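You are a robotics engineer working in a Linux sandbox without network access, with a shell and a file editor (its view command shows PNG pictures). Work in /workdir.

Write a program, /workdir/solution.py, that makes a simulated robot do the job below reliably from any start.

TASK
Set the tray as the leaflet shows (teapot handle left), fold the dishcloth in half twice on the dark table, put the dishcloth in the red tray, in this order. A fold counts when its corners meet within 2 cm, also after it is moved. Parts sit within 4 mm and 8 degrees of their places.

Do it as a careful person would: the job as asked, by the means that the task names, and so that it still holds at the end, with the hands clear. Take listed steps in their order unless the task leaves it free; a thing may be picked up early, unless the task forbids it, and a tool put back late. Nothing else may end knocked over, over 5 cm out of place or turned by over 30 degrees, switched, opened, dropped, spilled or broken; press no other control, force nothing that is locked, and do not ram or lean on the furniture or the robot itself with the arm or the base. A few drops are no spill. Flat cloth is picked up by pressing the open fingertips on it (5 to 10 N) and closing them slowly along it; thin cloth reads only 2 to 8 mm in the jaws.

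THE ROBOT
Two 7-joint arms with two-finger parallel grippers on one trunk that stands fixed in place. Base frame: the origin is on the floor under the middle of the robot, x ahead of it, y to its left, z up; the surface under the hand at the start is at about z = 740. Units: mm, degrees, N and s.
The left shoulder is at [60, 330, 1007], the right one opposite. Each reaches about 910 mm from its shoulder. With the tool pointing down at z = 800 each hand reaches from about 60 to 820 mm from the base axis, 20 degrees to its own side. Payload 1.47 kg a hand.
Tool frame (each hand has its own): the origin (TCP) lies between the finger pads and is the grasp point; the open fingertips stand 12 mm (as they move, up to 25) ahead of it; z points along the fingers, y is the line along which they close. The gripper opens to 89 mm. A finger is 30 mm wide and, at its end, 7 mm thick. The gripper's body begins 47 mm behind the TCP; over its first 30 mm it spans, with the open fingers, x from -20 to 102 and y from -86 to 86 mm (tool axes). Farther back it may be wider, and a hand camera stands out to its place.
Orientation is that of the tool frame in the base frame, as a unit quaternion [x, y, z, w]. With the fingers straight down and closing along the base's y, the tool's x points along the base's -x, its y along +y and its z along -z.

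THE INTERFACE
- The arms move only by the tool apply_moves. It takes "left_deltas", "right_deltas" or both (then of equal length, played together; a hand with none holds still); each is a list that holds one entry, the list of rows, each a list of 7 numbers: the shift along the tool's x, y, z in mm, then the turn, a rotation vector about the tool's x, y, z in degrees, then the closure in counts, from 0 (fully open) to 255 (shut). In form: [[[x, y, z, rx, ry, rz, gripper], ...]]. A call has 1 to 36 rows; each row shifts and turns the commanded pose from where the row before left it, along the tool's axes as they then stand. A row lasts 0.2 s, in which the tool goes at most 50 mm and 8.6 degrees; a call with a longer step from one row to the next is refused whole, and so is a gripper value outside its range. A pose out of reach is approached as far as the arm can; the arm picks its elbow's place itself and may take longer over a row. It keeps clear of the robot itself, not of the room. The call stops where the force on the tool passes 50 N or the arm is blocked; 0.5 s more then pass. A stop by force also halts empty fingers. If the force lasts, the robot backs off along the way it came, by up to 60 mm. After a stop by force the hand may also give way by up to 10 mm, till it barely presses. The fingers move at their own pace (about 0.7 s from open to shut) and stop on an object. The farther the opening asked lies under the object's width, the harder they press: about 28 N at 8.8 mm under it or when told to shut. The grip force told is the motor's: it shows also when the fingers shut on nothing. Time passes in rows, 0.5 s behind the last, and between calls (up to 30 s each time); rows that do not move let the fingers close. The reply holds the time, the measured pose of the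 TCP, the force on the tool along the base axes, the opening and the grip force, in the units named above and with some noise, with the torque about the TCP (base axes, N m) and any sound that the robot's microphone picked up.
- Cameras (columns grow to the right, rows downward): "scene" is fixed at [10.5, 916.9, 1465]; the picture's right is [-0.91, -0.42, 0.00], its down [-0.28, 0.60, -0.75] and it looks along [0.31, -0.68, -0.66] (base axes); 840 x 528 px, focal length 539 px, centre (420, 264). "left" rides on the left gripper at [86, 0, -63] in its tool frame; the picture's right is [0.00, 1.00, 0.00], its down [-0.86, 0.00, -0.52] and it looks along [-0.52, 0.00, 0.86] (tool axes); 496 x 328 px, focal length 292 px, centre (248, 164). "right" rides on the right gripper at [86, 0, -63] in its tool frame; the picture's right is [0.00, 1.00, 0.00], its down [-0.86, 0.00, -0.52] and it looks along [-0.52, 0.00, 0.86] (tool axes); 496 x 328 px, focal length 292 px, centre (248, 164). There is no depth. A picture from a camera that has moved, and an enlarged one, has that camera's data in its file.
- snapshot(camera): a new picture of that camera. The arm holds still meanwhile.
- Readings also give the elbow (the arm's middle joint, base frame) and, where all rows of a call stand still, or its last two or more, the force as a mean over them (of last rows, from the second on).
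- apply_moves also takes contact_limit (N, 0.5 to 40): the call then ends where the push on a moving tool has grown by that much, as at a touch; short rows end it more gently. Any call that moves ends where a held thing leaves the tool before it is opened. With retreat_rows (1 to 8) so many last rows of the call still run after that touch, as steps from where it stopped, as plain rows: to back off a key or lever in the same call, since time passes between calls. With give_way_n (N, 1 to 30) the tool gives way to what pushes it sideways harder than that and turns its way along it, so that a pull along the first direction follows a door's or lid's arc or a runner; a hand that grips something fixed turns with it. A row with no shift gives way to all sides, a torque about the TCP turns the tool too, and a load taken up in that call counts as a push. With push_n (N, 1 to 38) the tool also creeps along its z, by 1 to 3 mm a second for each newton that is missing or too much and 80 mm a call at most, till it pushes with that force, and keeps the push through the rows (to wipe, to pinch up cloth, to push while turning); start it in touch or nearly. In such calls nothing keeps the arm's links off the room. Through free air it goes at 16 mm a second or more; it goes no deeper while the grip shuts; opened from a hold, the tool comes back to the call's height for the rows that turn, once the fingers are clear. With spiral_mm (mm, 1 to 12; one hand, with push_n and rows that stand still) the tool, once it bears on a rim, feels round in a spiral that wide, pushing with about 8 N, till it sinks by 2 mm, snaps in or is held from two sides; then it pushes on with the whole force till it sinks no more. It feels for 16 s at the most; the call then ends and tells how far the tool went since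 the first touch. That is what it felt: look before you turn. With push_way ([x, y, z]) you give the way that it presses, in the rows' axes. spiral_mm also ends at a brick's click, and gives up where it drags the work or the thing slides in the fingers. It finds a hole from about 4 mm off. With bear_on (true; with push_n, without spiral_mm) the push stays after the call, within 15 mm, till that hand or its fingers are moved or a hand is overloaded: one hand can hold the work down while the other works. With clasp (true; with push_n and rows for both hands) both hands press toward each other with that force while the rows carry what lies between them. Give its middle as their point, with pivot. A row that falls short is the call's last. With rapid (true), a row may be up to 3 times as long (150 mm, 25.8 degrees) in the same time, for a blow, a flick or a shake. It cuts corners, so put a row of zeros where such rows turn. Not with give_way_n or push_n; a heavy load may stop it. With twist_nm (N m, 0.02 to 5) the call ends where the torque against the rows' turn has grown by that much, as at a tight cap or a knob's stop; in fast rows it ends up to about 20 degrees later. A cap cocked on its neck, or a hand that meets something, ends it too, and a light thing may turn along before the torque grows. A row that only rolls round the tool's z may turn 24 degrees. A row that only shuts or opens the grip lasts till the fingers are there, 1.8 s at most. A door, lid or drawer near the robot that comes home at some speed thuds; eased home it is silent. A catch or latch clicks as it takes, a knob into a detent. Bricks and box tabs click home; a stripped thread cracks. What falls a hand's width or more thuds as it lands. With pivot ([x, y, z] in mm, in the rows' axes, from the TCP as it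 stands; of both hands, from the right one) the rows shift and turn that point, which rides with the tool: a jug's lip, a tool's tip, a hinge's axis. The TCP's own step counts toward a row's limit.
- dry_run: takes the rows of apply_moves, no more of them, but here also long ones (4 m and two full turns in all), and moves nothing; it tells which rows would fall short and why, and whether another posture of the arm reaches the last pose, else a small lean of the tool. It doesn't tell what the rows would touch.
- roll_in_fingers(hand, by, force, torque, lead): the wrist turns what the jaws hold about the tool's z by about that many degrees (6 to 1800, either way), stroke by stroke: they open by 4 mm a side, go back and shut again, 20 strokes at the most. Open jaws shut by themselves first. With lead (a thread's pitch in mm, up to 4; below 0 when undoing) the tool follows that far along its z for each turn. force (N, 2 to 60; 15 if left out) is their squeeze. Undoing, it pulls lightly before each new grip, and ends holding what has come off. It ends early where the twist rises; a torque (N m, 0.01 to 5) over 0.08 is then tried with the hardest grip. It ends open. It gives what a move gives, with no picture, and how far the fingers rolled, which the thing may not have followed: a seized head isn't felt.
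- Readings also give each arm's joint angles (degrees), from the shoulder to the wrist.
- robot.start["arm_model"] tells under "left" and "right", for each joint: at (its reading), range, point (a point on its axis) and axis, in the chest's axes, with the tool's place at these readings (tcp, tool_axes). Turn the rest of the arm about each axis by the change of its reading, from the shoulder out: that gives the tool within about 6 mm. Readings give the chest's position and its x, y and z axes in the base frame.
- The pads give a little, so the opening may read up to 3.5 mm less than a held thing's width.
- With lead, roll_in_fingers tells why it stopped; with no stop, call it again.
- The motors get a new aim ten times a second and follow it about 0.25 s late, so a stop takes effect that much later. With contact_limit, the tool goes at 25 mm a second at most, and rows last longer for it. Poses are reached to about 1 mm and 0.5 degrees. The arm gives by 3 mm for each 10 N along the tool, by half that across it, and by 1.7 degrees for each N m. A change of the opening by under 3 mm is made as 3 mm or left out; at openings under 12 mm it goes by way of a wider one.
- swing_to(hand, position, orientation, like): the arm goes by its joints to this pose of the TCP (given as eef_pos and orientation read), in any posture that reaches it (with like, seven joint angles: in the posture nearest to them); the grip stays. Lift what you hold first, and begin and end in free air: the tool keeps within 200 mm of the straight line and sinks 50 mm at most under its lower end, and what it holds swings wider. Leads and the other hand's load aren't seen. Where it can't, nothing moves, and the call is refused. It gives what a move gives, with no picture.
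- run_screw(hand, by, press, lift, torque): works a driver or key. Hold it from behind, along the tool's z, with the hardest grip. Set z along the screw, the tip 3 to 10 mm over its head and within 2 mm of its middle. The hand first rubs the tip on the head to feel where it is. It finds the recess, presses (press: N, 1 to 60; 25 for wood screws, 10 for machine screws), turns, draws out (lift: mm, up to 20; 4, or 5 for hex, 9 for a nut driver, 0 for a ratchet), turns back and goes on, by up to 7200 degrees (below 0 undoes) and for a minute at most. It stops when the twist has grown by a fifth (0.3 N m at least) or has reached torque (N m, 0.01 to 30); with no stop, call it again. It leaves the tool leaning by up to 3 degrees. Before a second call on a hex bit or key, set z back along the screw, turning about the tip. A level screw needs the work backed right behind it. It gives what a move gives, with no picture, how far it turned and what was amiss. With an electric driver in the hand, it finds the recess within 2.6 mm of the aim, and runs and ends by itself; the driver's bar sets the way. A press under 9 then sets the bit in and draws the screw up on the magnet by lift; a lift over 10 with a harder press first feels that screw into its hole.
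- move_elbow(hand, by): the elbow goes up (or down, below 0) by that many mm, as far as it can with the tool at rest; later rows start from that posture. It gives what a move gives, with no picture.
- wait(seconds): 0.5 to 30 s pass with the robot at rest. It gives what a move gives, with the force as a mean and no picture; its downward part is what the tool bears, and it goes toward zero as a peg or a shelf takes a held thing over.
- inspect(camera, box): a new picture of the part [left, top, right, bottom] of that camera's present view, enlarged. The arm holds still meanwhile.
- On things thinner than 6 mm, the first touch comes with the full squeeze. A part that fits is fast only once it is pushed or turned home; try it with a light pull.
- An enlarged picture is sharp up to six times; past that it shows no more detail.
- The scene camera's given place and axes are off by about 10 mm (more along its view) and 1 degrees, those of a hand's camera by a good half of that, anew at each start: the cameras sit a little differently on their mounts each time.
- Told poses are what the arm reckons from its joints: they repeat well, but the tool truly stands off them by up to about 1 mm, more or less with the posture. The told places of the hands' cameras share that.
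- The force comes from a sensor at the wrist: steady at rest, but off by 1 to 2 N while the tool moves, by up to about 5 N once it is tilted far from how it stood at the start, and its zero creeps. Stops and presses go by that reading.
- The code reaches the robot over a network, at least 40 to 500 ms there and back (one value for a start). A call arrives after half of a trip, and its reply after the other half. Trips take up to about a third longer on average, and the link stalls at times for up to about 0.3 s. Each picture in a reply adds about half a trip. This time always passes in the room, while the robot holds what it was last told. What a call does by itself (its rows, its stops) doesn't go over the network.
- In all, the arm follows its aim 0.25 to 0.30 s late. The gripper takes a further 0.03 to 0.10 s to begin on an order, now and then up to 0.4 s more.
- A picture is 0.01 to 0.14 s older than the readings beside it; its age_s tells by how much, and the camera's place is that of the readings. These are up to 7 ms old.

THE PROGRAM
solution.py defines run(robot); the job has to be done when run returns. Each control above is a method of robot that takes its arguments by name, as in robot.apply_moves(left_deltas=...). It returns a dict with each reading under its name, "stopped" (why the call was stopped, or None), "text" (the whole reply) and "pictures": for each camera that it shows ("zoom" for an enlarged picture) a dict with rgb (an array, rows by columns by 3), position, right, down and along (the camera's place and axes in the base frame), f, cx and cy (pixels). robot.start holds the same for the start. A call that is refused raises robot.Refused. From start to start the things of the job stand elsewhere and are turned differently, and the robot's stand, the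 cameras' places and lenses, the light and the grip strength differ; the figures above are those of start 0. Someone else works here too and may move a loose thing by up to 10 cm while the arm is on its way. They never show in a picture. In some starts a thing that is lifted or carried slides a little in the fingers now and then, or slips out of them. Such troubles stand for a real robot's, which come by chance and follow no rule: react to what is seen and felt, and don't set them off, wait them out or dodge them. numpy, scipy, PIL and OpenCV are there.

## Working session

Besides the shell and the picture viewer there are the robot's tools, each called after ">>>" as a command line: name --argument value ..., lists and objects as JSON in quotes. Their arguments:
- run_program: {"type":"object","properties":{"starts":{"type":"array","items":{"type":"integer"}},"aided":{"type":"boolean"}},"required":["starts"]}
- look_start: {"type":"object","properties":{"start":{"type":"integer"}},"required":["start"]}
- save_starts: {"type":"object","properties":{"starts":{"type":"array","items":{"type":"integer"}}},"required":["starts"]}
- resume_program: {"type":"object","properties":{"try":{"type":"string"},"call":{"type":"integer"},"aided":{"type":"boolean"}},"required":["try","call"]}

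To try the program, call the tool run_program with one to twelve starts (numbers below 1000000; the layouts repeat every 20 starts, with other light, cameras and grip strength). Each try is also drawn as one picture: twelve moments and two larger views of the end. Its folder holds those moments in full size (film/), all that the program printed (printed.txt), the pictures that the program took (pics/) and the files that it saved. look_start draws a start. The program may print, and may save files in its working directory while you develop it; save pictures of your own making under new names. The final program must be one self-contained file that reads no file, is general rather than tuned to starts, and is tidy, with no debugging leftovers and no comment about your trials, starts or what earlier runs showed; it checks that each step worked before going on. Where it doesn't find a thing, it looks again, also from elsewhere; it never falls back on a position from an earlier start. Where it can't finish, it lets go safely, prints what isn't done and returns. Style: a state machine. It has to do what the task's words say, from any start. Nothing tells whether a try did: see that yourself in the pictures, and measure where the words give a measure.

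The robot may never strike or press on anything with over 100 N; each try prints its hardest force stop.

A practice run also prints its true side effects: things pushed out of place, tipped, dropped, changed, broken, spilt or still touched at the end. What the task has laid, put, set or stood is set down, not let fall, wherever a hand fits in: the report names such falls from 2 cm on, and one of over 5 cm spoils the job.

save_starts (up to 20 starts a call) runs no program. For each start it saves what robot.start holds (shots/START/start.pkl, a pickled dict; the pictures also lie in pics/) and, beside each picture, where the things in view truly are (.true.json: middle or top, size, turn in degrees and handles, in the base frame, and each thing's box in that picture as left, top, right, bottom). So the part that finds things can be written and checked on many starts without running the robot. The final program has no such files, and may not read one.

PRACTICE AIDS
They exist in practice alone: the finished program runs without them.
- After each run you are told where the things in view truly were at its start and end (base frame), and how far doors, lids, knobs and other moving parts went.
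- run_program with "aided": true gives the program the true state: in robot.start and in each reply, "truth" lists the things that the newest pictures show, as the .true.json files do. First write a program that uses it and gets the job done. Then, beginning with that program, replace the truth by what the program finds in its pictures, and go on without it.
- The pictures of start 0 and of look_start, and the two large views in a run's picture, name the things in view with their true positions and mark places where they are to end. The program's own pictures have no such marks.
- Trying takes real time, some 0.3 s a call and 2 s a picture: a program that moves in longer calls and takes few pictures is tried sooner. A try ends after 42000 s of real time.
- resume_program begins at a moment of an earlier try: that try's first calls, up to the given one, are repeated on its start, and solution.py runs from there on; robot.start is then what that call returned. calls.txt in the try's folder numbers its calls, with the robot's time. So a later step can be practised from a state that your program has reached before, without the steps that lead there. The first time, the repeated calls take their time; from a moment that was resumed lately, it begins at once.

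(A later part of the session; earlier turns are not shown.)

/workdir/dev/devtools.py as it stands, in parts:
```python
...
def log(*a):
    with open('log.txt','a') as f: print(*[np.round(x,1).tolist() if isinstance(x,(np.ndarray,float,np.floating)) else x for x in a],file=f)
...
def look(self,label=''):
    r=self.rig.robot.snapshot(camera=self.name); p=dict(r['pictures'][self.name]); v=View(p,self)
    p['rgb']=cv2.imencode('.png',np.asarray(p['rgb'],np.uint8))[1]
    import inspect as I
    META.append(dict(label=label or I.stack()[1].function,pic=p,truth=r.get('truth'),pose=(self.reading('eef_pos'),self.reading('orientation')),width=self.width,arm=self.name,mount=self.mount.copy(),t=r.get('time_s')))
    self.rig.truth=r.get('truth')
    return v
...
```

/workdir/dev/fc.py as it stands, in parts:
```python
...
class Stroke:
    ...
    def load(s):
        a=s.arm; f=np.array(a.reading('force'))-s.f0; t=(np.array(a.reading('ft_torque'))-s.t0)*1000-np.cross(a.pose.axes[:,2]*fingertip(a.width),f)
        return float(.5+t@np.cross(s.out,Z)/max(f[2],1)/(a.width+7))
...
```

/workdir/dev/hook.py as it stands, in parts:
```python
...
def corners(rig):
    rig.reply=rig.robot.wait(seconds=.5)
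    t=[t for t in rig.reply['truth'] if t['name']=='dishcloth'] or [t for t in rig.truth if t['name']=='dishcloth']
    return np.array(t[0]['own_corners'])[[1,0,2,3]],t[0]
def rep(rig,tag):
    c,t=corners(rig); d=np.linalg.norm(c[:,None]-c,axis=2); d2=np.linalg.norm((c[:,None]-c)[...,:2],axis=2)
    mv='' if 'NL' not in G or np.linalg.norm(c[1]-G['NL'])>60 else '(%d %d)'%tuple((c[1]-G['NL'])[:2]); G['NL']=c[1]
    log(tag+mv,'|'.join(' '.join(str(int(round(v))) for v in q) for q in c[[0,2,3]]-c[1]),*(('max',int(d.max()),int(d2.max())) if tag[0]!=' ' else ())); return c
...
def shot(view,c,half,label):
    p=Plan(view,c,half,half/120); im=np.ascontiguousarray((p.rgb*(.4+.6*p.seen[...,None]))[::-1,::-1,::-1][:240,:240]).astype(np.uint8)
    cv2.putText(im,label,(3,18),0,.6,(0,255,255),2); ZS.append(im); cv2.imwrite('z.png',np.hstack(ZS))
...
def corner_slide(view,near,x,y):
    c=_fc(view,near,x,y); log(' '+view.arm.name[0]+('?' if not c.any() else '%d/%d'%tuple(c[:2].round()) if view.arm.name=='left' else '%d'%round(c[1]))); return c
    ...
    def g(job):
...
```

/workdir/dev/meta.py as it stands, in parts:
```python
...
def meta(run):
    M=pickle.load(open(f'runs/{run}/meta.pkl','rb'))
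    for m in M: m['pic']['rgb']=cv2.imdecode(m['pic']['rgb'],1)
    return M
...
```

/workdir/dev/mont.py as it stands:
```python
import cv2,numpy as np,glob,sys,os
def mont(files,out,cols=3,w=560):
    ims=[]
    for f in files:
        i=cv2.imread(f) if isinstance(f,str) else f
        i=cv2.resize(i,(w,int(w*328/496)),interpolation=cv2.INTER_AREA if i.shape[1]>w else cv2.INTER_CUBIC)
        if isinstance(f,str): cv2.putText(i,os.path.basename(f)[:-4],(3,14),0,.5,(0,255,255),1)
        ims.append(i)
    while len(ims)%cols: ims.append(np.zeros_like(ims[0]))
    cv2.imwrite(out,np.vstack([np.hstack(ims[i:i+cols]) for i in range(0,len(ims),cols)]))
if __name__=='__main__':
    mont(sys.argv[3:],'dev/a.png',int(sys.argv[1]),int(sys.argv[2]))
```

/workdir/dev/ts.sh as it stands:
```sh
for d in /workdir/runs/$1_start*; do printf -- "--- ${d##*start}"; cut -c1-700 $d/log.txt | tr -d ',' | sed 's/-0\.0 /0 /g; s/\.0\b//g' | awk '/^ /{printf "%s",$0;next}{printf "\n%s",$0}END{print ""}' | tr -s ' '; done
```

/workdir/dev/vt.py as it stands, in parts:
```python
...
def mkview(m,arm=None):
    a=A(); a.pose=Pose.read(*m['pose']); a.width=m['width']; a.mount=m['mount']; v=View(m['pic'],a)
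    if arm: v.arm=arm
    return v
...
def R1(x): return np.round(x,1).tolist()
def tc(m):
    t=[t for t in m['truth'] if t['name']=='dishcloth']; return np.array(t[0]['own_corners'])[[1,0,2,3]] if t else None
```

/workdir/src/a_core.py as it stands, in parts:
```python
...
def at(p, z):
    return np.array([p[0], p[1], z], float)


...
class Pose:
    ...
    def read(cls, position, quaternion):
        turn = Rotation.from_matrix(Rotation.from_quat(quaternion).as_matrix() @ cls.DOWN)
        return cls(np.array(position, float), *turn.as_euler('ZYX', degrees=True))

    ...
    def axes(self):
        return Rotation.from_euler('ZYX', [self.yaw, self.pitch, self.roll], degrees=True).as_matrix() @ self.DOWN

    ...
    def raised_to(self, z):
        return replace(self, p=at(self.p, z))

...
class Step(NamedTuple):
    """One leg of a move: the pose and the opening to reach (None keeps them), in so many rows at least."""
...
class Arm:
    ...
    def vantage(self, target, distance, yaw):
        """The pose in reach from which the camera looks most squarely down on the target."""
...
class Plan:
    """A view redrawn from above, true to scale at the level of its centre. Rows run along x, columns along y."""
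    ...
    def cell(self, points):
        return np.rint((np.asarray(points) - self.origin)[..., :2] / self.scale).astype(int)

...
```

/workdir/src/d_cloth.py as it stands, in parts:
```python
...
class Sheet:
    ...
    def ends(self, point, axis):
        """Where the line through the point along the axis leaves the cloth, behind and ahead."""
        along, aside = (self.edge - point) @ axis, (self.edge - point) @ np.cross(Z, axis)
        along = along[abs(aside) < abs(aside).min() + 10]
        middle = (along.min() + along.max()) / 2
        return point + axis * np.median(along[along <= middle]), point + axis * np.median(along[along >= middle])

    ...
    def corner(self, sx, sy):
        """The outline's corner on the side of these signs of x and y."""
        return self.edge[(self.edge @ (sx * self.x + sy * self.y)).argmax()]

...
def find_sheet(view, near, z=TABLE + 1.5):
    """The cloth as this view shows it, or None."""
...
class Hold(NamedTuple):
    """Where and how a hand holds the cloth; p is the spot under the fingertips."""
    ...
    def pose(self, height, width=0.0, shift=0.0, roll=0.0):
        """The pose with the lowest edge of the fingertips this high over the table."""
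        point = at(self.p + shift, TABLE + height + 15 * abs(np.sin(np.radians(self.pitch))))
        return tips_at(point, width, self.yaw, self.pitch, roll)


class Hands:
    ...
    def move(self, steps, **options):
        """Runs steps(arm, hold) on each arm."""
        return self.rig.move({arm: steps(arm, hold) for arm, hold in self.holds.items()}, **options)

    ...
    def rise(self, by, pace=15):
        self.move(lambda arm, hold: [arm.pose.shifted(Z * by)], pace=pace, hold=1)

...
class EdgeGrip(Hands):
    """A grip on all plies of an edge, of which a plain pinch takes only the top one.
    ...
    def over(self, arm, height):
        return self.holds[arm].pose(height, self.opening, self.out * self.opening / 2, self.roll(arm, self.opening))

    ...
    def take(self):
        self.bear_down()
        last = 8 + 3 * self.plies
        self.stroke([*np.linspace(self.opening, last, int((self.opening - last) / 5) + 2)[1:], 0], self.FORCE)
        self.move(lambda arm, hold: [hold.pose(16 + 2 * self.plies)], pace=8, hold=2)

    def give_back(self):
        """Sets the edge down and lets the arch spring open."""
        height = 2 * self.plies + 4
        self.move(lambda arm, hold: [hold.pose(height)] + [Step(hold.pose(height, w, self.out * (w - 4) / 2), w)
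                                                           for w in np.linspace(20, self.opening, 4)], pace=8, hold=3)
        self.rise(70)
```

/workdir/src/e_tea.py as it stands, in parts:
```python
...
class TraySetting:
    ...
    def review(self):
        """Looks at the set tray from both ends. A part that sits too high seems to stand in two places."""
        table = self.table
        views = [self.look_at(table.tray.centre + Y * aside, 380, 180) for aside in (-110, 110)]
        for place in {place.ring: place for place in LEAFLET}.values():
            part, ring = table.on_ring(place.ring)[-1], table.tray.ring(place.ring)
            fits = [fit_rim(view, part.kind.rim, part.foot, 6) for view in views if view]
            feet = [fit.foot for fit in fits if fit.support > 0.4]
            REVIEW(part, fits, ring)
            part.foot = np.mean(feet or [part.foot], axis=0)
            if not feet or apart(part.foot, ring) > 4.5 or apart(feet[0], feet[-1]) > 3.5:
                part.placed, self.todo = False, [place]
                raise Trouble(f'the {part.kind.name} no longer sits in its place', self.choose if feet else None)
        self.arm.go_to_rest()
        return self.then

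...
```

```bash
cd /workdir && cat src/c_sight.py; cat dev/devtools.py; cat dev/mkx.sh; cat dev/callno.py; sh dev/ts.sh 062
```

```text
# ---------------------------------------------------------------- finding outlines

def shade(rgb, tone):
    return np.log(rgb + 12) @ tone


class Slopes:
    """The ways in which a tone rises across a plan, whatever the contrast."""

    def __init__(self, plan, tone, faint=0.02):
        self.plan = plan
        slopes = np.array(np.gradient(plan.blur(shade(plan.rgb, tone), 0.8 * plan.scale), plan.scale), np.float32)
        self.ways = slopes / np.sqrt((slopes ** 2).sum(0) + faint ** 2) * plan.seen

    def match(self, points, rises):
        """For each cell, how well the tone rises along these ways at these offsets from it: 1 at best."""
        cells = np.rint(points[:, :2] / self.plan.scale).astype(int)
        half = abs(cells).max()
        total = 0
        for ways, rise in zip(self.ways, rises.T):
            kernel = np.zeros((2 * half + 1,) * 2, np.float32)
            np.add.at(kernel, tuple((cells + half).T), rise / len(points))
            total = total + cv2.filter2D(ways, -1, kernel, borderType=cv2.BORDER_CONSTANT)
        return total

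    def best(self, points, rises, turns, reach=None):
        """The score, place and turn with which an outline fits best, within reach of the plan's middle."""
        fits, margin = [], 0 if reach is None else int(len(self.plan.seen) / 2 - reach / self.plan.scale)
        for turn in turns:
            score = self.match(turned(points, turn), turned(rises, turn))
            score = score[margin:len(score) - margin, margin:len(score) - margin]
            cell = np.add(np.unravel_index(score.argmax(), score.shape), margin)
            fits.append((score.max(), self.plan.place(cell), turn))
        return max(fits, key=lambda fit: fit[0])


def rectangle(half):
    """Points round a rectangle, and the ways into it."""
    sides = [(sign * half[k] * axis + np.arange(3 - half[1 - k], half[1 - k], 3)[:, None] * other, -sign * axis)
             for k, (axis, other) in enumerate(((X, Y), (Y, X))) for sign in (1, -1)]
    return np.vstack([p for p, _ in sides]), np.vstack([np.tile(n, (len(p), 1)) for p, n in sides])


def circles(rim, count=72):
    """For points round a rim's edges: the radius, the way outward, and the sign of the edge."""
    radius, sign = np.repeat(np.array(rim.edges), count, axis=0).T
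    return radius, np.tile(way(np.arange(count) * 360 / count), (len(rim.edges), 1)), sign


def trace(view, points, rises, tone, reach):
    """Seeks an edge near each point, along the way in which the tone rises. Returns its pixels and steepness."""
    pixel = float(np.linalg.norm(points.mean(0) - view.told_place)) / view.f
    steps = np.arange(-reach - 2 * pixel, reach + 2 * pixel, pixel / 5)
    rgb, seen = view.colours(points[:, None] + rises[:, None] * steps[:, None])
    slope = gaussian_filter1d((rgb / (rgb.mean(1, keepdims=True) + 12)) @ tone, 3, axis=1, order=1) * 5
    peaks = (slope >= np.roll(slope, 1, 1)) & (slope >= np.roll(slope, -1, 1)) & (abs(steps) <= reach)
    best = (slope * peaks * (1 - 0.5 * (steps / reach) ** 2)).argmax(1)
    steepness = np.where(seen.all(1), (slope * peaks)[np.arange(len(points)), best], np.nan)
    return view.project(points + rises * steps[best, None]), steepness


class Fit(NamedTuple):
    """A measured rim: the foot below it, its axis, and the shares of it that were in sight and that fitted."""
    foot: np.ndarray
    axis: np.ndarray
    seen: float
    support: float

    @property
    def good(self):
        return self.seen > 0.55 and self.support > 0.48


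def fit_rim(view, rim, foot, reach=4.0, loose=False):
    """Measures a rim near the given foot. A loose thing may also have sunk or tilted."""
    radius, outward, sign = circles(rim)
    place, _ = view.camera()
    start = foot + Z * rim.height
    pixel = float(np.linalg.norm(start - place)) / view.f
    stiffness = np.array([0, 0, 0.05, 0.1, 0.1] if loose else [0, 0, 1e3, 1e3, 1e3])

    def frame(state):
        return start + state[:3], Rotation.from_rotvec([*state[3:], 0], degrees=True)

    def offsets(state, pixels, radii):
        centre, tilt = frame(state)
        rays, axis = view.onto(pixels, TABLE) - place, tilt.apply(Z)
        return np.linalg.norm(place + rays * ((centre - place) @ axis / (rays @ axis))[:, None] - centre, axis=1) - radii

    state = np.zeros(5)
    for band in (reach, reach / 2, 2 * pixel, 2 * pixel):
        centre, tilt = frame(state)
        pixels, steep = trace(view, centre + tilt.apply(outward * radius[:, None]), tilt.apply(outward * sign[:, None]),
                              rim.tone, max(band, 2 * pixel))
        good = np.nan_to_num(steep) > 0.025
        if good.sum() < 15:
            return Fit(foot, Z, np.isfinite(steep).mean(), 0.0)
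        state = least_squares(lambda v: np.r_[offsets(v, pixels[good], radius[good]), v * stiffness], state,
                              loss='cauchy', f_scale=max(band / 4, pixel / 2), x_scale='jac').x
    centre, tilt = frame(state)
    fitted = (abs(offsets(state, pixels[good], radius[good])) < max(1.2 * pixel, 0.7)).sum()
    return Fit(centre - tilt.apply(Z) * rim.height, tilt.apply(Z), np.isfinite(steep).mean(), fitted / np.isfinite(steep).sum())


# ---------------------------------------------------------------- seeing the tea things

def colour_of(view, centre, radius):
    rgb, _ = view.colours((centre + radius * way(np.arange(0, 360, 10)))[None])
    red, green, blue = np.median(rgb[0], axis=0) + 4
    if green > 1.1 * red and green > 1.05 * blue:
        return 'green'
    return 'red' if red > 1.25 * green else 'white' if blue > 0.72 * red else 'brown'


def handle_heading(view, foot):
    """The turn at which the teapot's handle and spout stand out red from their sides, and how clearly (up to 1)."""
    angles = np.arange(360.0)
    score = 0
    for offset, weight, stations in ((0, 1.0, [(r, 37 + 0.3 * (r - 42), 9.5) for r in range(54, 89, 4)]),
                                     (-90, 0.5, [(r, 57 - 1.1 * (68 - r), 7.5) for r in range(54, 66, 3)])):
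        for radius, height, half in stations:
            aside = np.array([-half - 3, -half + 3, half - 3, half + 3])
            rgb, seen = view.colours(foot + Z * height + (radius * way(angles + offset))[:, None]
                                     + aside[:, None] * way(angles + offset + 90)[:, None])
            red = np.where(seen, shade(rgb, RED - GREEN), np.nan)
            steps = np.tanh(np.array([red[:, 1] - red[:, 0], red[:, 2] - red[:, 3]]) / 0.2)
            score = score + weight * np.nansum(steps, axis=0)
    score = gaussian_filter1d(score, 2.5, mode='wrap')
    return float(wrap(angles[score.argmax()])), float(min(score.max() / 9, 1))


class Sighting(NamedTuple):
    part: Part
    score: float


def sight_part(view, kind, foot, reach=2.5):
    """The part of this kind that stands within reach of the foot, or None."""
    fit = fit_rim(view, kind.rim, foot, reach)
    if not fit.good or colour_of(view, fit.foot + Z * kind.rim.height, kind.rim.face) != kind.colour:
        return None
    turn, clear = handle_heading(view, fit.foot) if kind is TEAPOT else (0.0, 1.0)
    return Sighting(Part(kind, fit.foot, turn), fit.support * (fit.seen * clear) ** 0.5) if clear > 0.4 else None


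def find_parts(view, kind, near, half):
    """The parts of this kind that stand within half of near, whose height is that of their feet. The best is first."""
    plan = Plan(view, near + Z * kind.rim.height, half + 35, 1.5)
    radius, outward, sign = circles(kind.rim)
    score = Slopes(plan, kind.rim.tone).match(outward * (radius - 0.7 * sign)[:, None], outward * sign[:, None])
    cells = sorted(plan.peaks(score, 0.35, 15), key=lambda c: -score[tuple(c)])
    centres = [c for c in map(plan.place, cells) if colour_of(view, c, kind.rim.face) == kind.colour]
    sightings = [sight_part(view, kind, at(centre, near[2])) for centre in centres[:12]]
    return distinct([s for s in sightings if s and apart(s.part.foot, near) < half])


def distinct(sightings):
    """The sightings, the best first, without those that overlap a better one."""
    kept = []
    for sighting in sorted(sightings, key=lambda s: -s.score):
        if all(apart(sighting.part.foot, other.part.foot) > 40 for other in kept):
            kept.append(sighting)
    return kept


def ring_rim(index):
    radius = RINGS[index, 2]
    return Rim(0, ((radius - 1.7, 1), (radius + 1.7, -1)), (RED + GREEN) / 2, radius)


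def see_rings(view, tray, free):
    """The centres of those free rings that show clearly in their places, by their index."""
    fits = {k: fit_rim(view, ring_rim(k), tray.ring(k), 2.5) for k in free}
    return {k: fit.foot for k, fit in fits.items() if fit.seen > 0.8 and fit.support > 0.75}


def tray_through(rings, tray):
    """The tray that has its rings nearest to these centres."""
    def misfit(v):
        return np.concatenate([(Tray(at(v, TABLE), v[2]).ring(k) - centre)[:2] for k, centre in rings]
                              + [[0.2 * (v[2] - tray.turn)]])

    x, y, turn = least_squares(misfit, [*tray.centre[:2], tray.turn], loss='soft_l1', f_scale=0.5).x
    return Tray(at([x, y], TABLE), turn)


def fit_tray(view, tray, free, ends=(0,)):
    """The tray near this one whose free rings fit the view best. It seems raised or sunk if the camera sits amiss."""
    edges = {k: circles(ring_rim(k)) for k in free}
    points = np.vstack([at(RINGS[k], 0) + out * radius[:, None] for k, (radius, out, _) in edges.items()])
    rises = np.vstack([out * sign[:, None] for _, out, sign in edges.values()])
    turns = [wrap(tray.turn + end + k) for end in ends for k in range(-3, 4)]
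    lifts = [0] if view.arm.calibrated else np.arange(-24, 25, 4)
    plans = [Plan(view, at(tray.centre, RING_TOP + lift), 170) for lift in lifts]
    _, centre, turn = max((Slopes(plan, ring_rim(0).tone).best(points, rises, turns, 30) for plan in plans),
                          key=lambda fit: fit[0])
    return Tray(centre - Z * (RING_TOP - TABLE), turn)


def find_tray(view, near):
    """The bamboo tray as its outline shows it, which doesn't tell its ends apart; or None."""
    slopes = Slopes(Plan(view, at(near, TABLE + 16), 420, 3.0), GREEN - BLUE)
    score, centre, turn = slopes.best(*rectangle(TRAY_HALF), range(-90, 90, 3))
    return Tray(at(centre, TABLE), turn) if score > 0.4 else None


def find_leaflet(view, tray):
    """Cylinders that enclose the leaflet on its stand, found by its foot beyond the tray; or None."""
    foot = np.arange(-208, 209, 3)[:, None] * Y
    slopes = Slopes(Plan(view, at(tray.centre + 200 * X, TABLE + 2), 400, 3.0), BLUE, faint=0.04)
    slopes.ways[:, :slopes.plan.cell(tray.centre + 50 * X)[0]] = 0
    score, centre, turn = slopes.best(foot, np.tile(X, (len(foot), 1)), np.arange(-30, 31, 1.5))
    if score < 0.85:
        return None
    grid = np.array([(x, y, 0) for x in np.linspace(6, 196, 11) for y in np.linspace(-212, 212, 21)])
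    return np.c_[(turned(grid, turn) + centre)[:, :2], np.full(len(grid), 14), TABLE + np.minimum(grid[:, 0] + 16, 196) * 1.4]


import pickle
META=[]
def log(*a):
    with open('log.txt','a') as f: print(*[np.round(x,1).tolist() if isinstance(x,(np.ndarray,float,np.floating)) else x for x in a],file=f)
TRUTH={}
_look=Arm.look
def look(self,label=''):
    r=self.rig.robot.snapshot(camera=self.name); p=dict(r['pictures'][self.name]); v=View(p,self)
    p['rgb']=cv2.imencode('.png',np.asarray(p['rgb'],np.uint8))[1]
    import inspect as I
    META.append(dict(label=label or I.stack()[1].function,pic=p,truth=r.get('truth'),pose=(self.reading('eef_pos'),self.reading('orientation')),width=self.width,arm=self.name,mount=self.mount.copy(),t=r.get('time_s')))
    self.rig.truth=r.get('truth')
    return v
Arm.look=look
def dump(): pickle.dump(META,open('meta.pkl','wb'))
_move=Rig.move
def move(self,paths,*a,**k):
    s=_move(self,paths,*a,**k)
    if s and 'left the tool' not in s and ('contact_limit' not in k or 'short' in s): log('STOP',self.reply['time_s'],s[:120],[(m.name,m.pose.p.round().tolist(),np.round(m.reading('joint angles')).tolist()) for m in paths],[l[:150] for l in self.reply['text'].split('\n') if 'reach' in l])
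    for l in self.reply['text'].split('\n'):
        if 'sound' in l.lower() or 'thud' in l or 'click' in l: log('SOUND',self.reply['time_s'],l[:100])
    return s
Rig.move=move
cd /workdir; cat src/[a-g]_*.py dev/devtools.py dev/pars.py dev/hook.py dev/x0.py $1 > solution.py; python3 -c "import solution"
import sys,pickle
# call numbers of the snapshots, by picture index
r=sys.argv[1]; M=pickle.load(open(f'runs/{r}/meta.pkl','rb')); S=[l.split()[0] for l in open(f'runs/{r}/calls.txt') if 'snapshot' in l]
print([(i,M[i]['label'][:7],int(S[i])) for i in range(len(M)-int(sys.argv[2]),len(M))]); print({m['arm']:m['mount'].round(2).tolist() for m in M})
--- 137
TROUBLE grip the caddy is not where it was 162 pic 29 66.8 88.8 [-18.9 -87.7 0 0]
TROUBLE set_down the caddy did not go into its place 318 pic 48 50.1 88.8 [-206.4 97 -31 0]
TROUBLE grip the fingers met something above the cup 546 pic 90 64.7 88.8 [0 1.3 0 0]
TEA 651 [0 5 0 3 3 7 3 7 7 7 8 8 8 8 8 7 7 8 -3 0 0 0 0 0 0] [0.9 1.2 2.2]
TROUBLE assess the dishcloth was not seen whole 687 pic 120 88.8 88.8 [410.2 314.8]
TROUBLE assess the dishcloth was not seen whole 712 pic 125 88.8 88.8 [410.2 313.7]
TROUBLE assess the dishcloth was not seen whole 738 pic 130 88.8 88.8 [411.5 313.4]
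TROUBLE assess the dishcloth was not seen whole 763 pic 135 88.8 88.8 [410.1 313.9]
TROUBLE assess the dishcloth was not seen whole 788 pic 140 88.8 88.8 [410.2 313.7]
TROUBLE assess the dishcloth was not seen whole 813 pic 145 88.8 88.8 [409.3 315]
TROUBLE assess the dishcloth was not seen whole 838 pic 150 88.8 88.8 [410.2 313.8]
--- 138
TEA 312 [0 4 0 0 9 0 0 0 0] [0.9 1.6 2]
e1 [-2 1 -11 2] [178 285] w 6 5.6 l-3/2 r7 l0/0 r-3 down(-2 4) 3 -48 19|4 -48 11|11 -2 -2 sw1(0 0) 7 -1 13|6 -6 11|12 -2 -1
STACK(1 -1) 7 0 10|5 -9 13|11 -2 -1 max 16 11 sz 181 140 st -3 7 w 0 10.4
_TRAY 9 -6 -2|-12 -28 -35|15 5 -2 max 53 42 sz 185 145 st 3 35 UNNEAT
--- 139
TROUBLE carry a move did not get through (stopped in row 16 (left hand): the held thing left the tool; t 70 pic 13 55.6 88.7 [-0.2 -0.8 0 -1 0]
TROUBLE survey the teapot was not found 139 pic 28 88.7 88.7 [-159 -0.1 49 -3 40]
TROUBLE survey the teapot was not found 208 pic 43 88.7 88.7 [-159 -0.1 49 -3 40]
TROUBLE survey the teapot was not found 277 pic 58 88.7 88.7 [-159 -0.1 49 -3 40]
TROUBLE survey the teapot was not found 346 pic 73 88.7 88.7 [-159 -0.1 49 -3 40]
TROUBLE survey the teapot was not found 415 pic 88 88.7 88.7 [-159 -0.1 49 -3 40]
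TROUBLE survey the teapot was not found 482 pic 103 88.7 88.7 [-159 -0.1 49 -3 40]
--- 140
slide cup 38 [0 0 0] err [-1.2 -0.1 -2.7 0]
TEA 313 [0 3 0 0 8 -3 0 0 5 0] [0.9 1.2 2.5]
e1 [0 2 -8 2] [177 282] w 4.3 3.5 l0/2 r2 l0/0 r-1 down(-1 1) 15 -47 22|19 -45 13|9 -4 -2 sw1(0 0) 13 17 16|16 5 12|9 -4 -2
STACK(0 -1) 15 27 10|14 6 9|9 -4 -2 max 33 31 sz 176 153 st -1 19 w 0 10.1
_TRAY 13 26 8|10 7 11|10 -2 -2 max 30 29 sz 183 146 st 3 19 
_TRAY(0 1) 14 25 9|11 7 11|11 -2 -2 max 30 28 sz 181 147 st 3 17 
_TRAY(1 2) 13 23 11|11 8 9|10 -2 -2 max 28 26 sz 180 147 st 3 16 
_TRAY(0 2) 14 21 12|11 8 8|10 -2 -2 max 27 25 sz 182 146 st 3 14 
--- 141
slide teapot 16 [0 0 0] err [0.8 -0.1 3.4 3 2]
TEA 427 [1 4 0 0 7 0 0 0 5 5 5 5 0] [0.9 1 2.9]
e1 [-5 1 -11 3] [178 284] w 6.4 12.9 l11/6 r-5 l-1/0 r-1 down(12 6) 3 -47 16|9 -47 12|11 -3 -2 sw1(-7 -4) 6 7 16|10 -4 12|11 -2 -1
STACK(-13 -15) 2 13 8|9 0 11|12 3 -2 max 17 14 sz 178 147 st -8 12 w 0 11.2
TROUBLE check_in_tray the dishcloth was not seen whole 661 pic 83 0 88.8 [177.8 147.1]
_TRAY 11 -8 1|9 -14 -29|11 1 -1 max 33 16 sz 178 147 st -8 12 
TROUBLE assess the dishcloth was not seen whole 693 pic 89 0 88.8 [160.2 138.3]
TROUBLE assess the dishcloth was not seen whole 724 pic 95 0 88.8 [179.3 138.3]
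TROUBLE assess the dishcloth was not seen whole 756 pic 101 0 88.8 [161.1 137.8]
TROUBLE assess the dishcloth was not seen whole 788 pic 107 0 88.8 [161.2 137.9]
TROUBLE assess the dishcloth was not seen whole 819 pic 113 0 88.8 [161 138.3]
TROUBLE assess the dishcloth was not seen whole 852 pic 119 0 88.8 [178.9 137.9]
--- 142
TROUBLE carry a move did not get through (stopped in row 7 (left hand): the held thing left the tool; th 67 pic 13 58 88.8 [-1 0.6 0 1 0]
TROUBLE carry a move did not get through (stopped in row 10 (left hand): the held thing left the tool; t 158 pic 31 48 88.8 [0.5 -0.1 0 0]
TEA 414 [0 5 0 0 0 0 0 0 0] [0.8 1.3 2.6]
e1 [15 -12 -29 9] [181 285]
BAD 2.3 5.2(-3 0) 18 -222 10|15 -250 15|30 -8 -2 max 250 250
TROUBLE take_edge the fingers did not get both plies of the dishcloth 509 pic 94 53.2 53.2 [181.4 285.5]
e1 [5 10 -30 8] [182 279] w 4 4.8 l-6/6 r18 l0/1 r-4 down(-4 10) 22 -38 27|16 -39 8|30 -9 -4 sw1(0 1) 21 21 12|13 5 12|30 -10 -4
STACK(-9 -13) 13 30 8|10 8 13|31 -1 -4 max 37 35 sz 188 157 st 3 21 UNNEAT w 0 8.1
_TRAY 18 12 16|5 1 6|16 6 -1 max 26 21 sz 180 141 st 9 11 
--- 143
TEA 308 [1 5 0 0 4 0 1 0 0] [0.8 0.8 0.9]
e1 [-3 2 -9 4] [178 287] w 5.5 12.9 l6/4 r-2 l0/0 r? down(7 8) 6 -49 18|9 -50 12|9 -5 -2 sw1(-3 -1) 9 -5 10|7 -10 9|10 -4 -2
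STACK(-1 -1) 9 -6 9|8 -13 13|10 -3 -2 max 20 15 sz 178 142 st -5 9 w 0 12.4
_TRAY 0 -18 -11|-2 -21 -8|22 8 20 max 46 37 sz 185 146 st 16 34 UNNEAT
--- 144
TROUBLE review the caddy lid no longer sits in its place 306 pic 59 88.8 88.8 [0.9 0.4 0 0]
TEA 340 [0 3 0 0 6 0 0 0 0 0] [0.8 1.7 3.4]
e1 [-7 2 -12 4] [180 288] w 7.9 12.5 l-1/-2 r4 l? r-2 down(0 4) 5 -52 19|10 -51 14|11 -5 -2 sw1(-1 -1) 9 -4 14|13 -10 11|12 -4 -1
STACK(1 0) 8 -2 9|12 -11 10|11 -4 -1 max 19 16 sz 179 141 st -11 10 w 0 10.9
_TRAY 8 -1 1|6 -16 -4|11 0 -7 max 17 17 sz 183 143 st -7 19 UNNEAT
_TRAY(0 0) 8 -1 1|6 -16 -4|11 0 -7 max 17 17 sz 185 143 st -7 18 
_TRAY(0 0) 8 -1 1|6 -16 -4|11 0 -7 max 17 17 sz 187 144 st -7 18 
_TRAY(0 0) 8 -1 1|6 -15 -3|11 0 -7 max 16 16 sz 184 139 st -7 17 
```

```bash
cd /workdir && cat dev/x0.py; echo ----; cat dev/x1.py | head -40; echo ---; cat dev/meta.py dev/vt.py; ls -t dev | head -50 | tr '\n' ' '; for s in 138 143 144 140; do python3 dev/callno.py 062_start$s 15; done; python3 -c "
import pickle
M=pickle.load(open('runs/062_start140/meta.pkl','rb'))
print([t for t in M[-1]['truth'] if t['name']=='dishcloth'])"
```

```text
SS=[]
def side(rig,label):
    L=rig.left; c,_=corners(rig); p=at(c[1]+[-75,-60,0],TABLE+22)
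    L.move(L.pose.raised_to(max(L.pose.p[2],TABLE+90)),Step(tips_at(p+Z*70,89,0,-20),89),tips_at(p,89,0,-20),hold=2)
    v=L.look(); u=v.project(c[1]).astype(int); im=np.ascontiguousarray(v.rgb[max(u[1]-110,0):,:,::-1][:140]).astype(np.uint8)
    cv2.putText(im,label,(3,18),0,.6,(0,255,255),2); SS.append(im); cv2.imwrite('s.png',np.vstack(SS)); L.move(L.pose.shifted(Z*60))
def run(robot):
    import traceback
    rig=Rig(robot); rig.truth=[]
    for a in (rig.left,rig.right): a.asked=a.width
    try: exp(rig)
    except Exception: log(traceback.format_exc())
    finally: dump()
----
def top(rig,label):
    R=rig.right; c,_=corners(rig); t=at(c[1]+[80,-70,0],754); R.move(Step(R.vantage(t,300,180),89),hold=2); shot(R.look(),t,125,label)
def nudge(rig,dx,dy,F,d):
    R=rig.right; c,_=corners(rig); h=Hold(c[2]+X*dx-Y*dy,180)
    R.move(Step(h.pose(60),0),h.pose(22),pace=20,hold=2); R.move(Step(rows=8),push_n=F,bear_on=True); rep(rig,' on%.0f'%(R.pose.p[2]-740-24.8))
    R.move(R.pose.shifted(Y*d),pace=2,push_n=F,bear_on=True); rep(rig,' slid'); R.move(R.pose.shifted(Z*40),pace=8,hold=2); rep(rig,'off')
def exp(rig):
    L,R=rig.left,rig.right; R.look(); c=rep(rig,'S'); top(rig,'s')
    for k in range(3): nudge(rig,25,40,2,8); top(rig,str(k))
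---
import sys,pickle,cv2,numpy as np; sys.path.insert(0,'dev')
from mont import mont
def meta(run):
    M=pickle.load(open(f'runs/{run}/meta.pkl','rb'))
    for m in M: m['pic']['rgb']=cv2.imdecode(m['pic']['rgb'],1)
    return M
if __name__=='__main__':
    M=meta(sys.argv[1]); ims=[]
    for i in eval(sys.argv[4]):
        im=M[i]['pic']['rgb'][:,:,::-1].copy(); cv2.putText(im,f"{i} {M[i]['label']}",(3,16),0,.6,(0,255,255),1); ims.append(im)
    mont(ims,'dev/a.png',int(sys.argv[2]),int(sys.argv[3]))
import sys,time; sys.path.insert(0,'dev')
for f in ('a_core','b_things','c_sight','d_cloth'): exec(open(f'src/{f}.py').read())
from meta import meta
KINDS={'clay teapot':TEAPOT,'tea strainer':STRAINER,'teapot lid':TEAPOT_LID,'green tea caddy':CADDY,'caddy lid':CADDY_LID,'tasting cup':CUP}
class A: pass
def mkview(m,arm=None):
    a=A(); a.pose=Pose.read(*m['pose']); a.width=m['width']; a.mount=m['mount']; v=View(m['pic'],a)
    if arm: v.arm=arm
    return v
def tfoot(t):
    f=at(t['centre'],t['foot_top_z'][0]); return f+turned([12.8,26.7,0],t['yaw']) if t['name']=='clay teapot' else f
def R1(x): return np.round(x,1).tolist()
def tc(m):
    t=[t for t in m['truth'] if t['name']=='dishcloth']; return np.array(t[0]['own_corners'])[[1,0,2,3]] if t else None
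a.png ts.sh zz.py pars.py hook.py x1.py v13.py x0.py mkx.sh callno.py b.png devtools.py vt.py mk.sh v12.py m0.png mkt.sh t1.py c2.py c1.py h3.py fc.py h2.py f3.py h1.py h0.py v11.py v10.py v9.py v8.py g1.py v7.py v6.py v5.py v4.py v3.py v2.py v1.py prof.py zr.py r3.py sum.sh f16.py f15.py f14.py r2.py f13.py f12.py f11.py f10.py [(60, 'look_at', 191), (61, 'look_at', 193), (62, 'look_at', 195), (63, 'look_at', 197), (64, 'confirm', 200), (65, 'look_at', 211), (66, 'confirm', 216), (67, 'turn_ov', 226), (68, 'turn_ov', 227), (69, 'turn_ov', 229), (70, 'turn_ov', 230), (71, 'look_at', 245), (72, 'look_at', 248), (73, 'confirm', 250), (74, 'look_at', 272)]
{'left': [-6.76, -1.24, 6.85, -0.31, -0.02, -0.18], 'right': [-1.81, 2.43, 6.12, 0.42, 0.4, -0.4]}
[(62, 'look_at', 197), (63, 'look_at', 199), (64, 'look_at', 201), (65, 'look_at', 203), (66, 'confirm', 206), (67, 'look_at', 217), (68, 'confirm', 222), (69, 'turn_ov', 231), (70, 'turn_ov', 232), (71, 'turn_ov', 234), (72, 'turn_ov', 235), (73, 'look_at', 250), (74, 'look_at', 253), (75, 'confirm', 255), (76, 'look_at', 278)]
{'left': [-4.17, 11.78, 6.8, -0.13, -0.56, -0.21], 'right': [-3.57, 2.78, -5.14, 0.18, -0.49, 0.51]}
[(72, 'look_at', 228), (73, 'confirm', 231), (74, 'look_at', 242), (75, 'confirm', 247), (76, 'turn_ov', 255), (77, 'turn_ov', 256), (78, 'turn_ov', 258), (79, 'turn_ov', 259), (80, 'look_at', 274), (81, 'look_at', 277), (82, 'confirm', 279), (83, 'look_at', 302), (84, 'look_at', 310), (85, 'look_at', 318), (86, 'look_at', 326)]
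{'left': [-4.0, 9.06, 5.4, -0.15, 0.21, -0.59], 'right': [1.42, 1.52, 0.87, -0.16, -0.33, 0.9]}
[(62, 'look_at', 195), (63, 'confirm', 198), (64, 'look_at', 209), (65, 'confirm', 214), (66, 'turn_ov', 223), (67, 'turn_ov', 224), (68, 'turn_ov', 226), (69, 'turn_ov', 227), (70, 'look_at', 242), (71, 'look_at', 245), (72, 'confirm', 247), (73, 'look_at', 269), (74, 'look_at', 277), (75, 'look_at', 285), (76, 'look_at', 293)]
{'left': [-0.16, 9.33, -6.85, -0.01, 0.56, 0.4], 'right': [7.94, 1.33, 1.07, -0.28, -0.1, 0.44]}
[{'name': 'dishcloth', 'centre': [402.0, -384.0, 754.0], 'corners': [[325.0, -447.0, 762.0], [465.0, -456.0, 747.0], [497.0, -325.0, 757.0], [334.0, -306.0, 760.0]], 'top_z': 781.0, 'own_corners': [[320.0, -327.0, 748.0], [334.0, -306.0, 760.0], [331.0, -319.0, 756.0], [330.0, -329.0, 746.0]], 'lies_open': 0.25}]
```

```bash
cd /workdir && cat > dev/cmp.py <<'E'
import sys; sys.path.insert(0,'dev')
from meta import *
ims=[]
for a in sys.argv[3:]:
    r,ii=a.split(':'); M=meta(r.replace('_','_start'))
    for i in eval('['+ii+']'):
        im=M[i]['pic']['rgb'][:,:,::-1].copy(); cv2.putText(im,f"{r} {i} {M[i]['label']}",(3,16),0,.6,(0,255,255),1); ims.append(im)
mont(ims,'dev/a.png',int(sys.argv[1]),int(sys.argv[2]))
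E
python3 dev/cmp.py 3 400 062_138:69 062_140:68 062_143:71 062_138:70 062_140:69 062_143:72
```

```text
(no output)
```

View /workdir/dev/a.png

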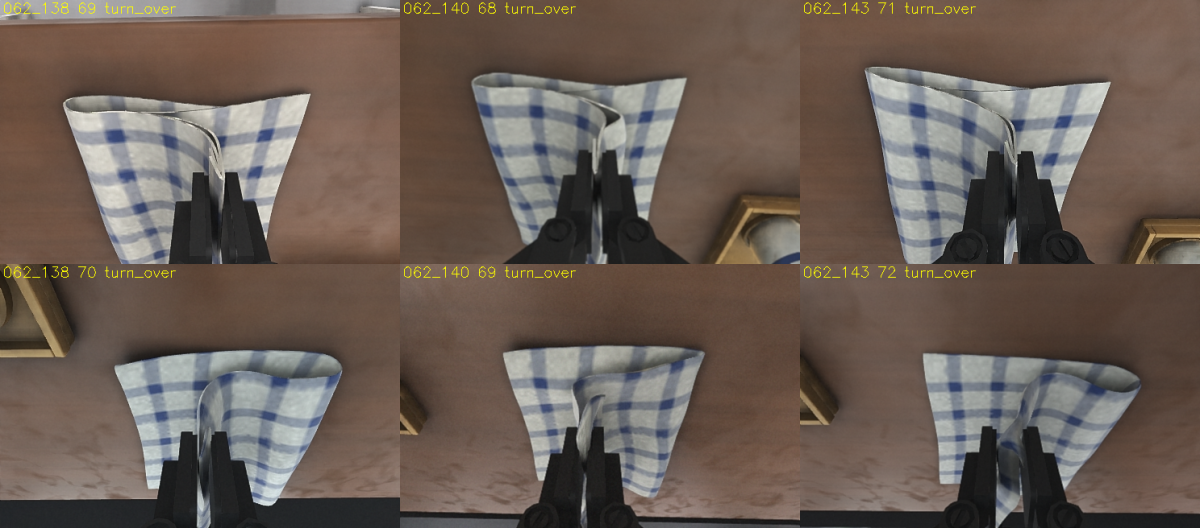

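```bash
cd /workdir && cat > dev/v14.py <<'E'
exec(open('dev/vt.py').read())
ims=[]
for r,ii in (('138',(69,71)),('140',(68,70)),('143',(71,73)),('144',(78,80))):
    M=meta('062_start'+r)
    for i in ii:
        v=mkview(M[i]); c=tc(M[i]); p=Plan(v,at(c[1]+[45,-60,0],748),100,0.67); im=np.ascontiguousarray(p.rgb[::-1,::-1,::-1][:296,:296]).astype(np.uint8)
        for k in range(-150,31,10):
            u=298-p.cell(c[1]+[-20,k,0]); cv2.line(im,(int(u[1]),int(u[0])),(int(u[1]),int(u[0])+(12 if k%50==0 else 5)),(0,255,255),1)
        cv2.putText(im,r,(3,290),0,.6,(0,255,255),2); ims.append(im)
cv2.imwrite('dev/a.png',np.vstack([np.hstack(ims[0::2]),np.hstack(ims[1::2])]))
E
python3 dev/v14.py
```

```text
(no output)
```

View /workdir/dev/a.png

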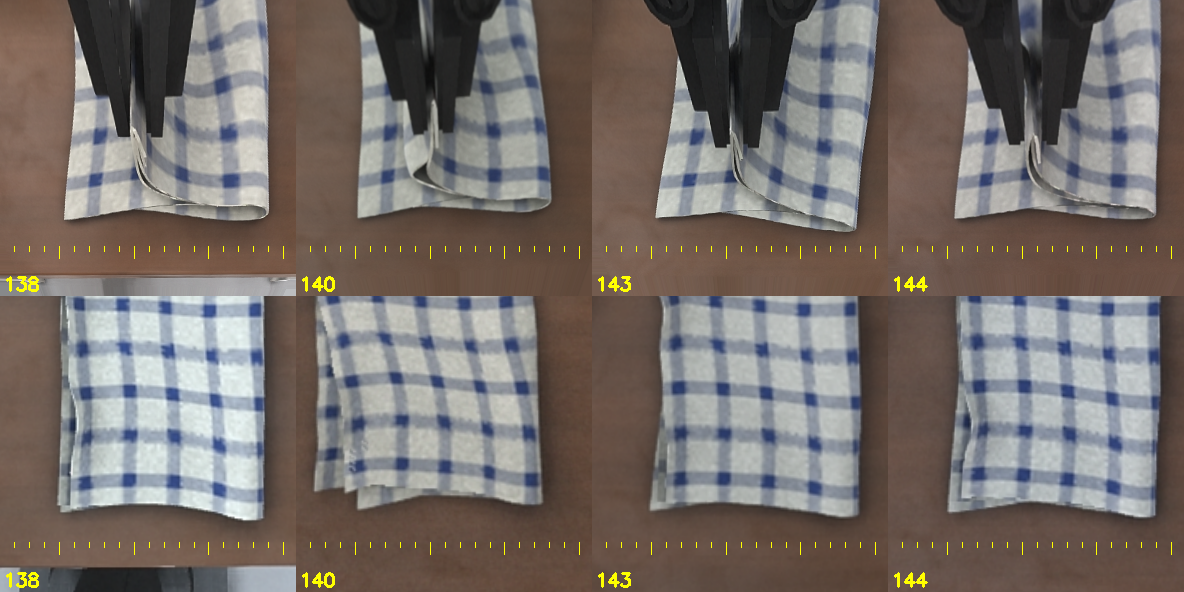

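```bash
cd /workdir && cat > dev/v15.py <<'E'
exec(open('dev/vt.py').read())
import glob,re
for d in sorted(sum([glob.glob(f'runs/{r}_start*') for r in sys.argv[1:]],[])):
    try: M=meta(d[5:])
    except Exception: continue
    ii=[i for i,m in enumerate(M) if m['label'].startswith('turn_ov') and m['arm']=='left']
    if not ii or ii[-1]+2>=len(M): continue
    i=ii[-1]; v=mkview(M[i]); c=tc(M[i]); t=[t for t in M[i]['truth'] if t['name']=='dishcloth'][0]
    near=at(c[1]+[0,-137,0],748); s=corner_slide(v,near,-X,-Y)
    tip=v.pose.p+v.pose.axes[:,2]*25; e=tc(M[i+2]); w=re.findall(r' w ([\d.]+) ([\d.]+)',open(d+'/log.txt').read())
    print(d[5:].replace('start',''),w[0] if w else '','crease',R1(s[:2]),'top',round(t['top_z']-tip[2]),'NR,FR-tip',(c[[0,2]]-tip).round().astype(int).ravel().tolist(),'end',(e[[0,2]]-e[1]).astype(int).ravel().tolist())
E
python3 dev/v15.py 055 056 057 058 059 060 061 062 | tr -d ",'"
```

```text
055_129 (6.4 11.6) crease [-19.0 -1.0] top 19 NRFR-tip [-30 -2 2 -22 -2 -2] end [-6 -16 8 -2 -24 13]
055_131 (4.7 4.3) crease [-2.0 -0.5] top 28 NRFR-tip [-25 -2 7 -20 -2 1] end [5 -2 11 7 -11 11]
055_133 (6.5 4.2) crease [-7.0 1.0] top 27 NRFR-tip [-26 -2 17 -20 -18 -6] end [0 5 0 5 -5 5]
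055_134 (6.5 4.2) crease [-2.0 -2.0] top 28 NRFR-tip [-27 -2 5 -17 -3 -1] end [2 -7 10 19 -9 9]
059_135 (8.4 4.1) crease [-4.0 -2.5] top 23 NRFR-tip [-29 -3 7 -26 -3 1] end [4 4 9 2 -12 11]
059_136 (7.0 4.4) crease [2.5 0.0] top 23 NRFR-tip [-29 -2 2 -24 -1 -3] end [5 0 9 7 -9 14]
062_138 (6.0 5.6) crease [0.0 -0.5] top 20 NRFR-tip [-28 -2 7 -26 -2 -1] end [7 0 10 5 -9 13]
062_140 (4.3 3.5) crease [7.5 8.0] top 22 NRFR-tip [-25 -3 7 -20 -1 -2] end [15 27 10 14 6 9]
062_141 (6.4 12.9) crease [-6.5 7.0] top 21 NRFR-tip [-27 -1 2 -22 -1 -2] end [2 13 8 9 0 11]
062_142 (4.0 4.8) crease [-0.5 12.5] top 32 NRFR-tip [-18 -1 16 -25 -1 -3] end [13 30 8 10 8 13]
062_143 (5.5 12.9) crease [-8.5 0.5] top 24 NRFR-tip [-23 -2 6 -20 -3 0] end [9 -6 9 8 -13 13]
062_144 (7.9 12.5) crease [0.0 -1.0] top 19 NRFR-tip [-27 -2 5 -22 -2 0] end [8 -2 9 12 -11 10]
```

```bash
cd /workdir && sed -i 's/apart(feet\[0\], feet\[-1\]) > 3.5/apart(feet[0], feet[-1]) > 5.5/' src/e_tea.py && cat > dev/x1.py <<'E'
def top(rig,label):
    R=rig.right; c,t=corners(rig); t=at(t['centre'],749); R.move(R.pose.raised_to(max(R.pose.p[2],840)),Step(R.vantage(t,300,180),89),hold=2); v=R.look(); shot(v,t,125,label); return find_sheet(v,t,749)
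def tb(rig,s,side,hem,off):
    R=rig.right; c=s.corner(-1,1)
    if side=='left': out=s.y; p=s.ends(c+s.x*off,s.y)[1]-out*hem; yaw=s.turn+180; ln=s.size[1]-hem
    else: out=-s.x; p=s.ends(c-s.y*off,s.x)[0]-out*hem; yaw=s.turn+270; ln=s.size[0]-hem
    h=Hold(p,yaw); g=EdgeGrip(rig,{R:h},out,hem+6,4)
    R.move(Step(g.over(R,90),g.opening)); g.take(); log(side,hem,off,'w',R.width); rep(rig,' grip')
    R.move(h.pose(ln*.6,0,-out*ln*.3),h.pose(ln+35,0,-out*(ln+5)),pace=12,hold=2); rep(rig,' hang')
    R.move(h.pose(ln-10,0,-out*(ln-10)),h.pose(18),pace=10,hold=2); rep(rig,' laid')
    g.give_back(); rep(rig,' free')
    R.move(Step(h.pose(60,0,out*hem/2),0,4),h.pose(16,0,out*hem/2),pace=10,hold=1); R.move(Step(rows=3),push_n=4); g.rise(60); rep(rig,'PAT')
    return top(rig,side+str(hem))
def exp(rig):
    rig.right.mount=np.array([-1.81, 2.43, 6.12, 0.42, 0.4, -0.4]); rig.right.look(); rep(rig,'S'); s=top(rig,'s')
    s=tb(rig,s,'near',80,55); s=tb(rig,s,'left',78,60); s=tb(rig,s,'near',46,45); s=tb(rig,s,'left',44,40)
E
sh dev/mkx.sh dev/x1.py
```

```text
(no output)
```

>>> resume_program --try "062_start138" --call 244 --aided true

```text
start 138: the program ran to its end; ended at 623 s after 94 calls; force stops 0; side effects: none; picture: runs/063_start138/film.png
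truly, at the start (base frame, mm): clay teapot middle [393.0, 223.0, 772.0], turned -93.0 degrees; tea strainer middle [355.0, 73.0, 758.0], turned 76.0 degrees; teapot lid middle [366.0, -45.0, 756.0], turned 94.0 degrees; green tea caddy middle [455.0, 119.0, 775.0], turned 0.0 degrees; caddy lid middle [442.0, -32.0, 750.0], turned 90.0 degrees; tasting cup middle [500.0, 327.0, 765.0], turned 2.0 degrees; tasting cup middle [337.0, 438.0, 765.0], turned -24.0 degrees; tasting cup middle [567.0, 440.0, 765.0], turned 68.0 degrees; tasting cup middle [484.0, 415.0, 765.0], turned -104.0 degrees; dishcloth middle [469.0, -234.0, 741.0], its own corners [[301.0, -83.0, 741.0], [287.0, -356.0, 741.0], [630.0, -379.0, 741.0], [643.0, -105.0, 742.0]], 100% lying open; dark table top [630.0, -100.0, 740.0], turned -90.0 degrees; towel basket top [500.0, -500.0, 745.0], turned -90.0 degrees; bamboo tea tray middle [585.0, 125.0, 748.0], turned -90.0 degrees; red tray middle [500.0, -500.0, 755.0], turned -90.0 degrees; tea tray leaflet middle [824.0, 104.0, 873.0], turned -81.0 degrees
truly, at the end (base frame, mm): clay teapot middle [632.0, 172.0, 780.0], turned -179.0 degrees; tea strainer middle [620.0, 146.0, 796.0], turned 95.0 degrees; teapot lid middle [621.0, 146.0, 823.0], turned 124.0 degrees; green tea caddy middle [626.0, 37.0, 783.0], turned -9.0 degrees; caddy lid middle [626.0, 37.0, 814.0], turned 92.0 degrees; tasting cup middle [533.0, 30.0, 773.0], turned -29.0 degrees; tasting cup middle [533.0, 221.0, 773.0], turned 47.0 degrees; tasting cup middle [533.0, 158.0, 773.0], turned 8.0 degrees; tasting cup middle [533.0, 94.0, 773.0], turned 146.0 degrees; dishcloth middle [400.0, -134.0, 750.0], its own corners [[375.0, -31.0, 741.0], [368.0, -33.0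, 749.0], [374.0, -42.0, 760.0], [344.0, -185.0, 741.0]], 26% lying open; dark table top [630.0, -100.0, 740.0], turned -90.0 degrees; bamboo tea tray middle [585.0, 125.0, 748.0], turned -90.0 degrees
```

```bash
cd /workdir && sh dev/ts.sh 063
```

```text
--- 138
S 7 0 10|5 -9 13|11 -2 -1 max 16 11
near 80 55 w 7.6 grip -13 0 10|-14 -38 19|2 -5 1 hang -13 0 10|-14 -38 19|2 -5 1 laid -13 -1 10|-13 -38 18|2 -5 1 free(-27 3) -18 1 3|-21 -40 17|2 -6 0
PAT(0 1) -17 1 2|-21 -40 14|2 -7 0 max 47 45
left 78 60 w 8.4 grip(-5 -42) 24 -20 19|9 -28 46|12 3 -28 hang 19 -22 24|5 -29 50|-10 -9 -27 laid 28 -22 24|12 -32 50|-2 -19 -31 free(10 37) 4 -1 14|-12 -10 23|-25 -65 0
PAT(0 0) -1 0 11|-12 -10 24|-26 -66 0 max 71 70
near 46 45 w 5.6 grip(18 -8) 6 -25 34|17 -24 35|-33 -57 -16 hang 1 -24 35|12 -22 36|-134 -84 -116 laid 1 -24 35|10 -21 36|-18 -162 -13 free(-32 9) 1 -8 15|4 -18 24|12 -170 0
PAT(0 0) 0 -8 13|2 -19 22|12 -170 0 max 170 170
left 44 40 w 3.6 grip(-16 -47) 0 -14 22|8 -22 25|28 -125 -26 hang 0 -14 22|7 -21 26|29 -33 -153 laid 0 -14 23|7 -22 26|-12 -121 -23 free(18 32) -7 -2 10|-4 -15 25|-30 -153 0
PAT(1 1) -7 -2 8|-1 -11 19|-31 -154 0 max 157 157
```

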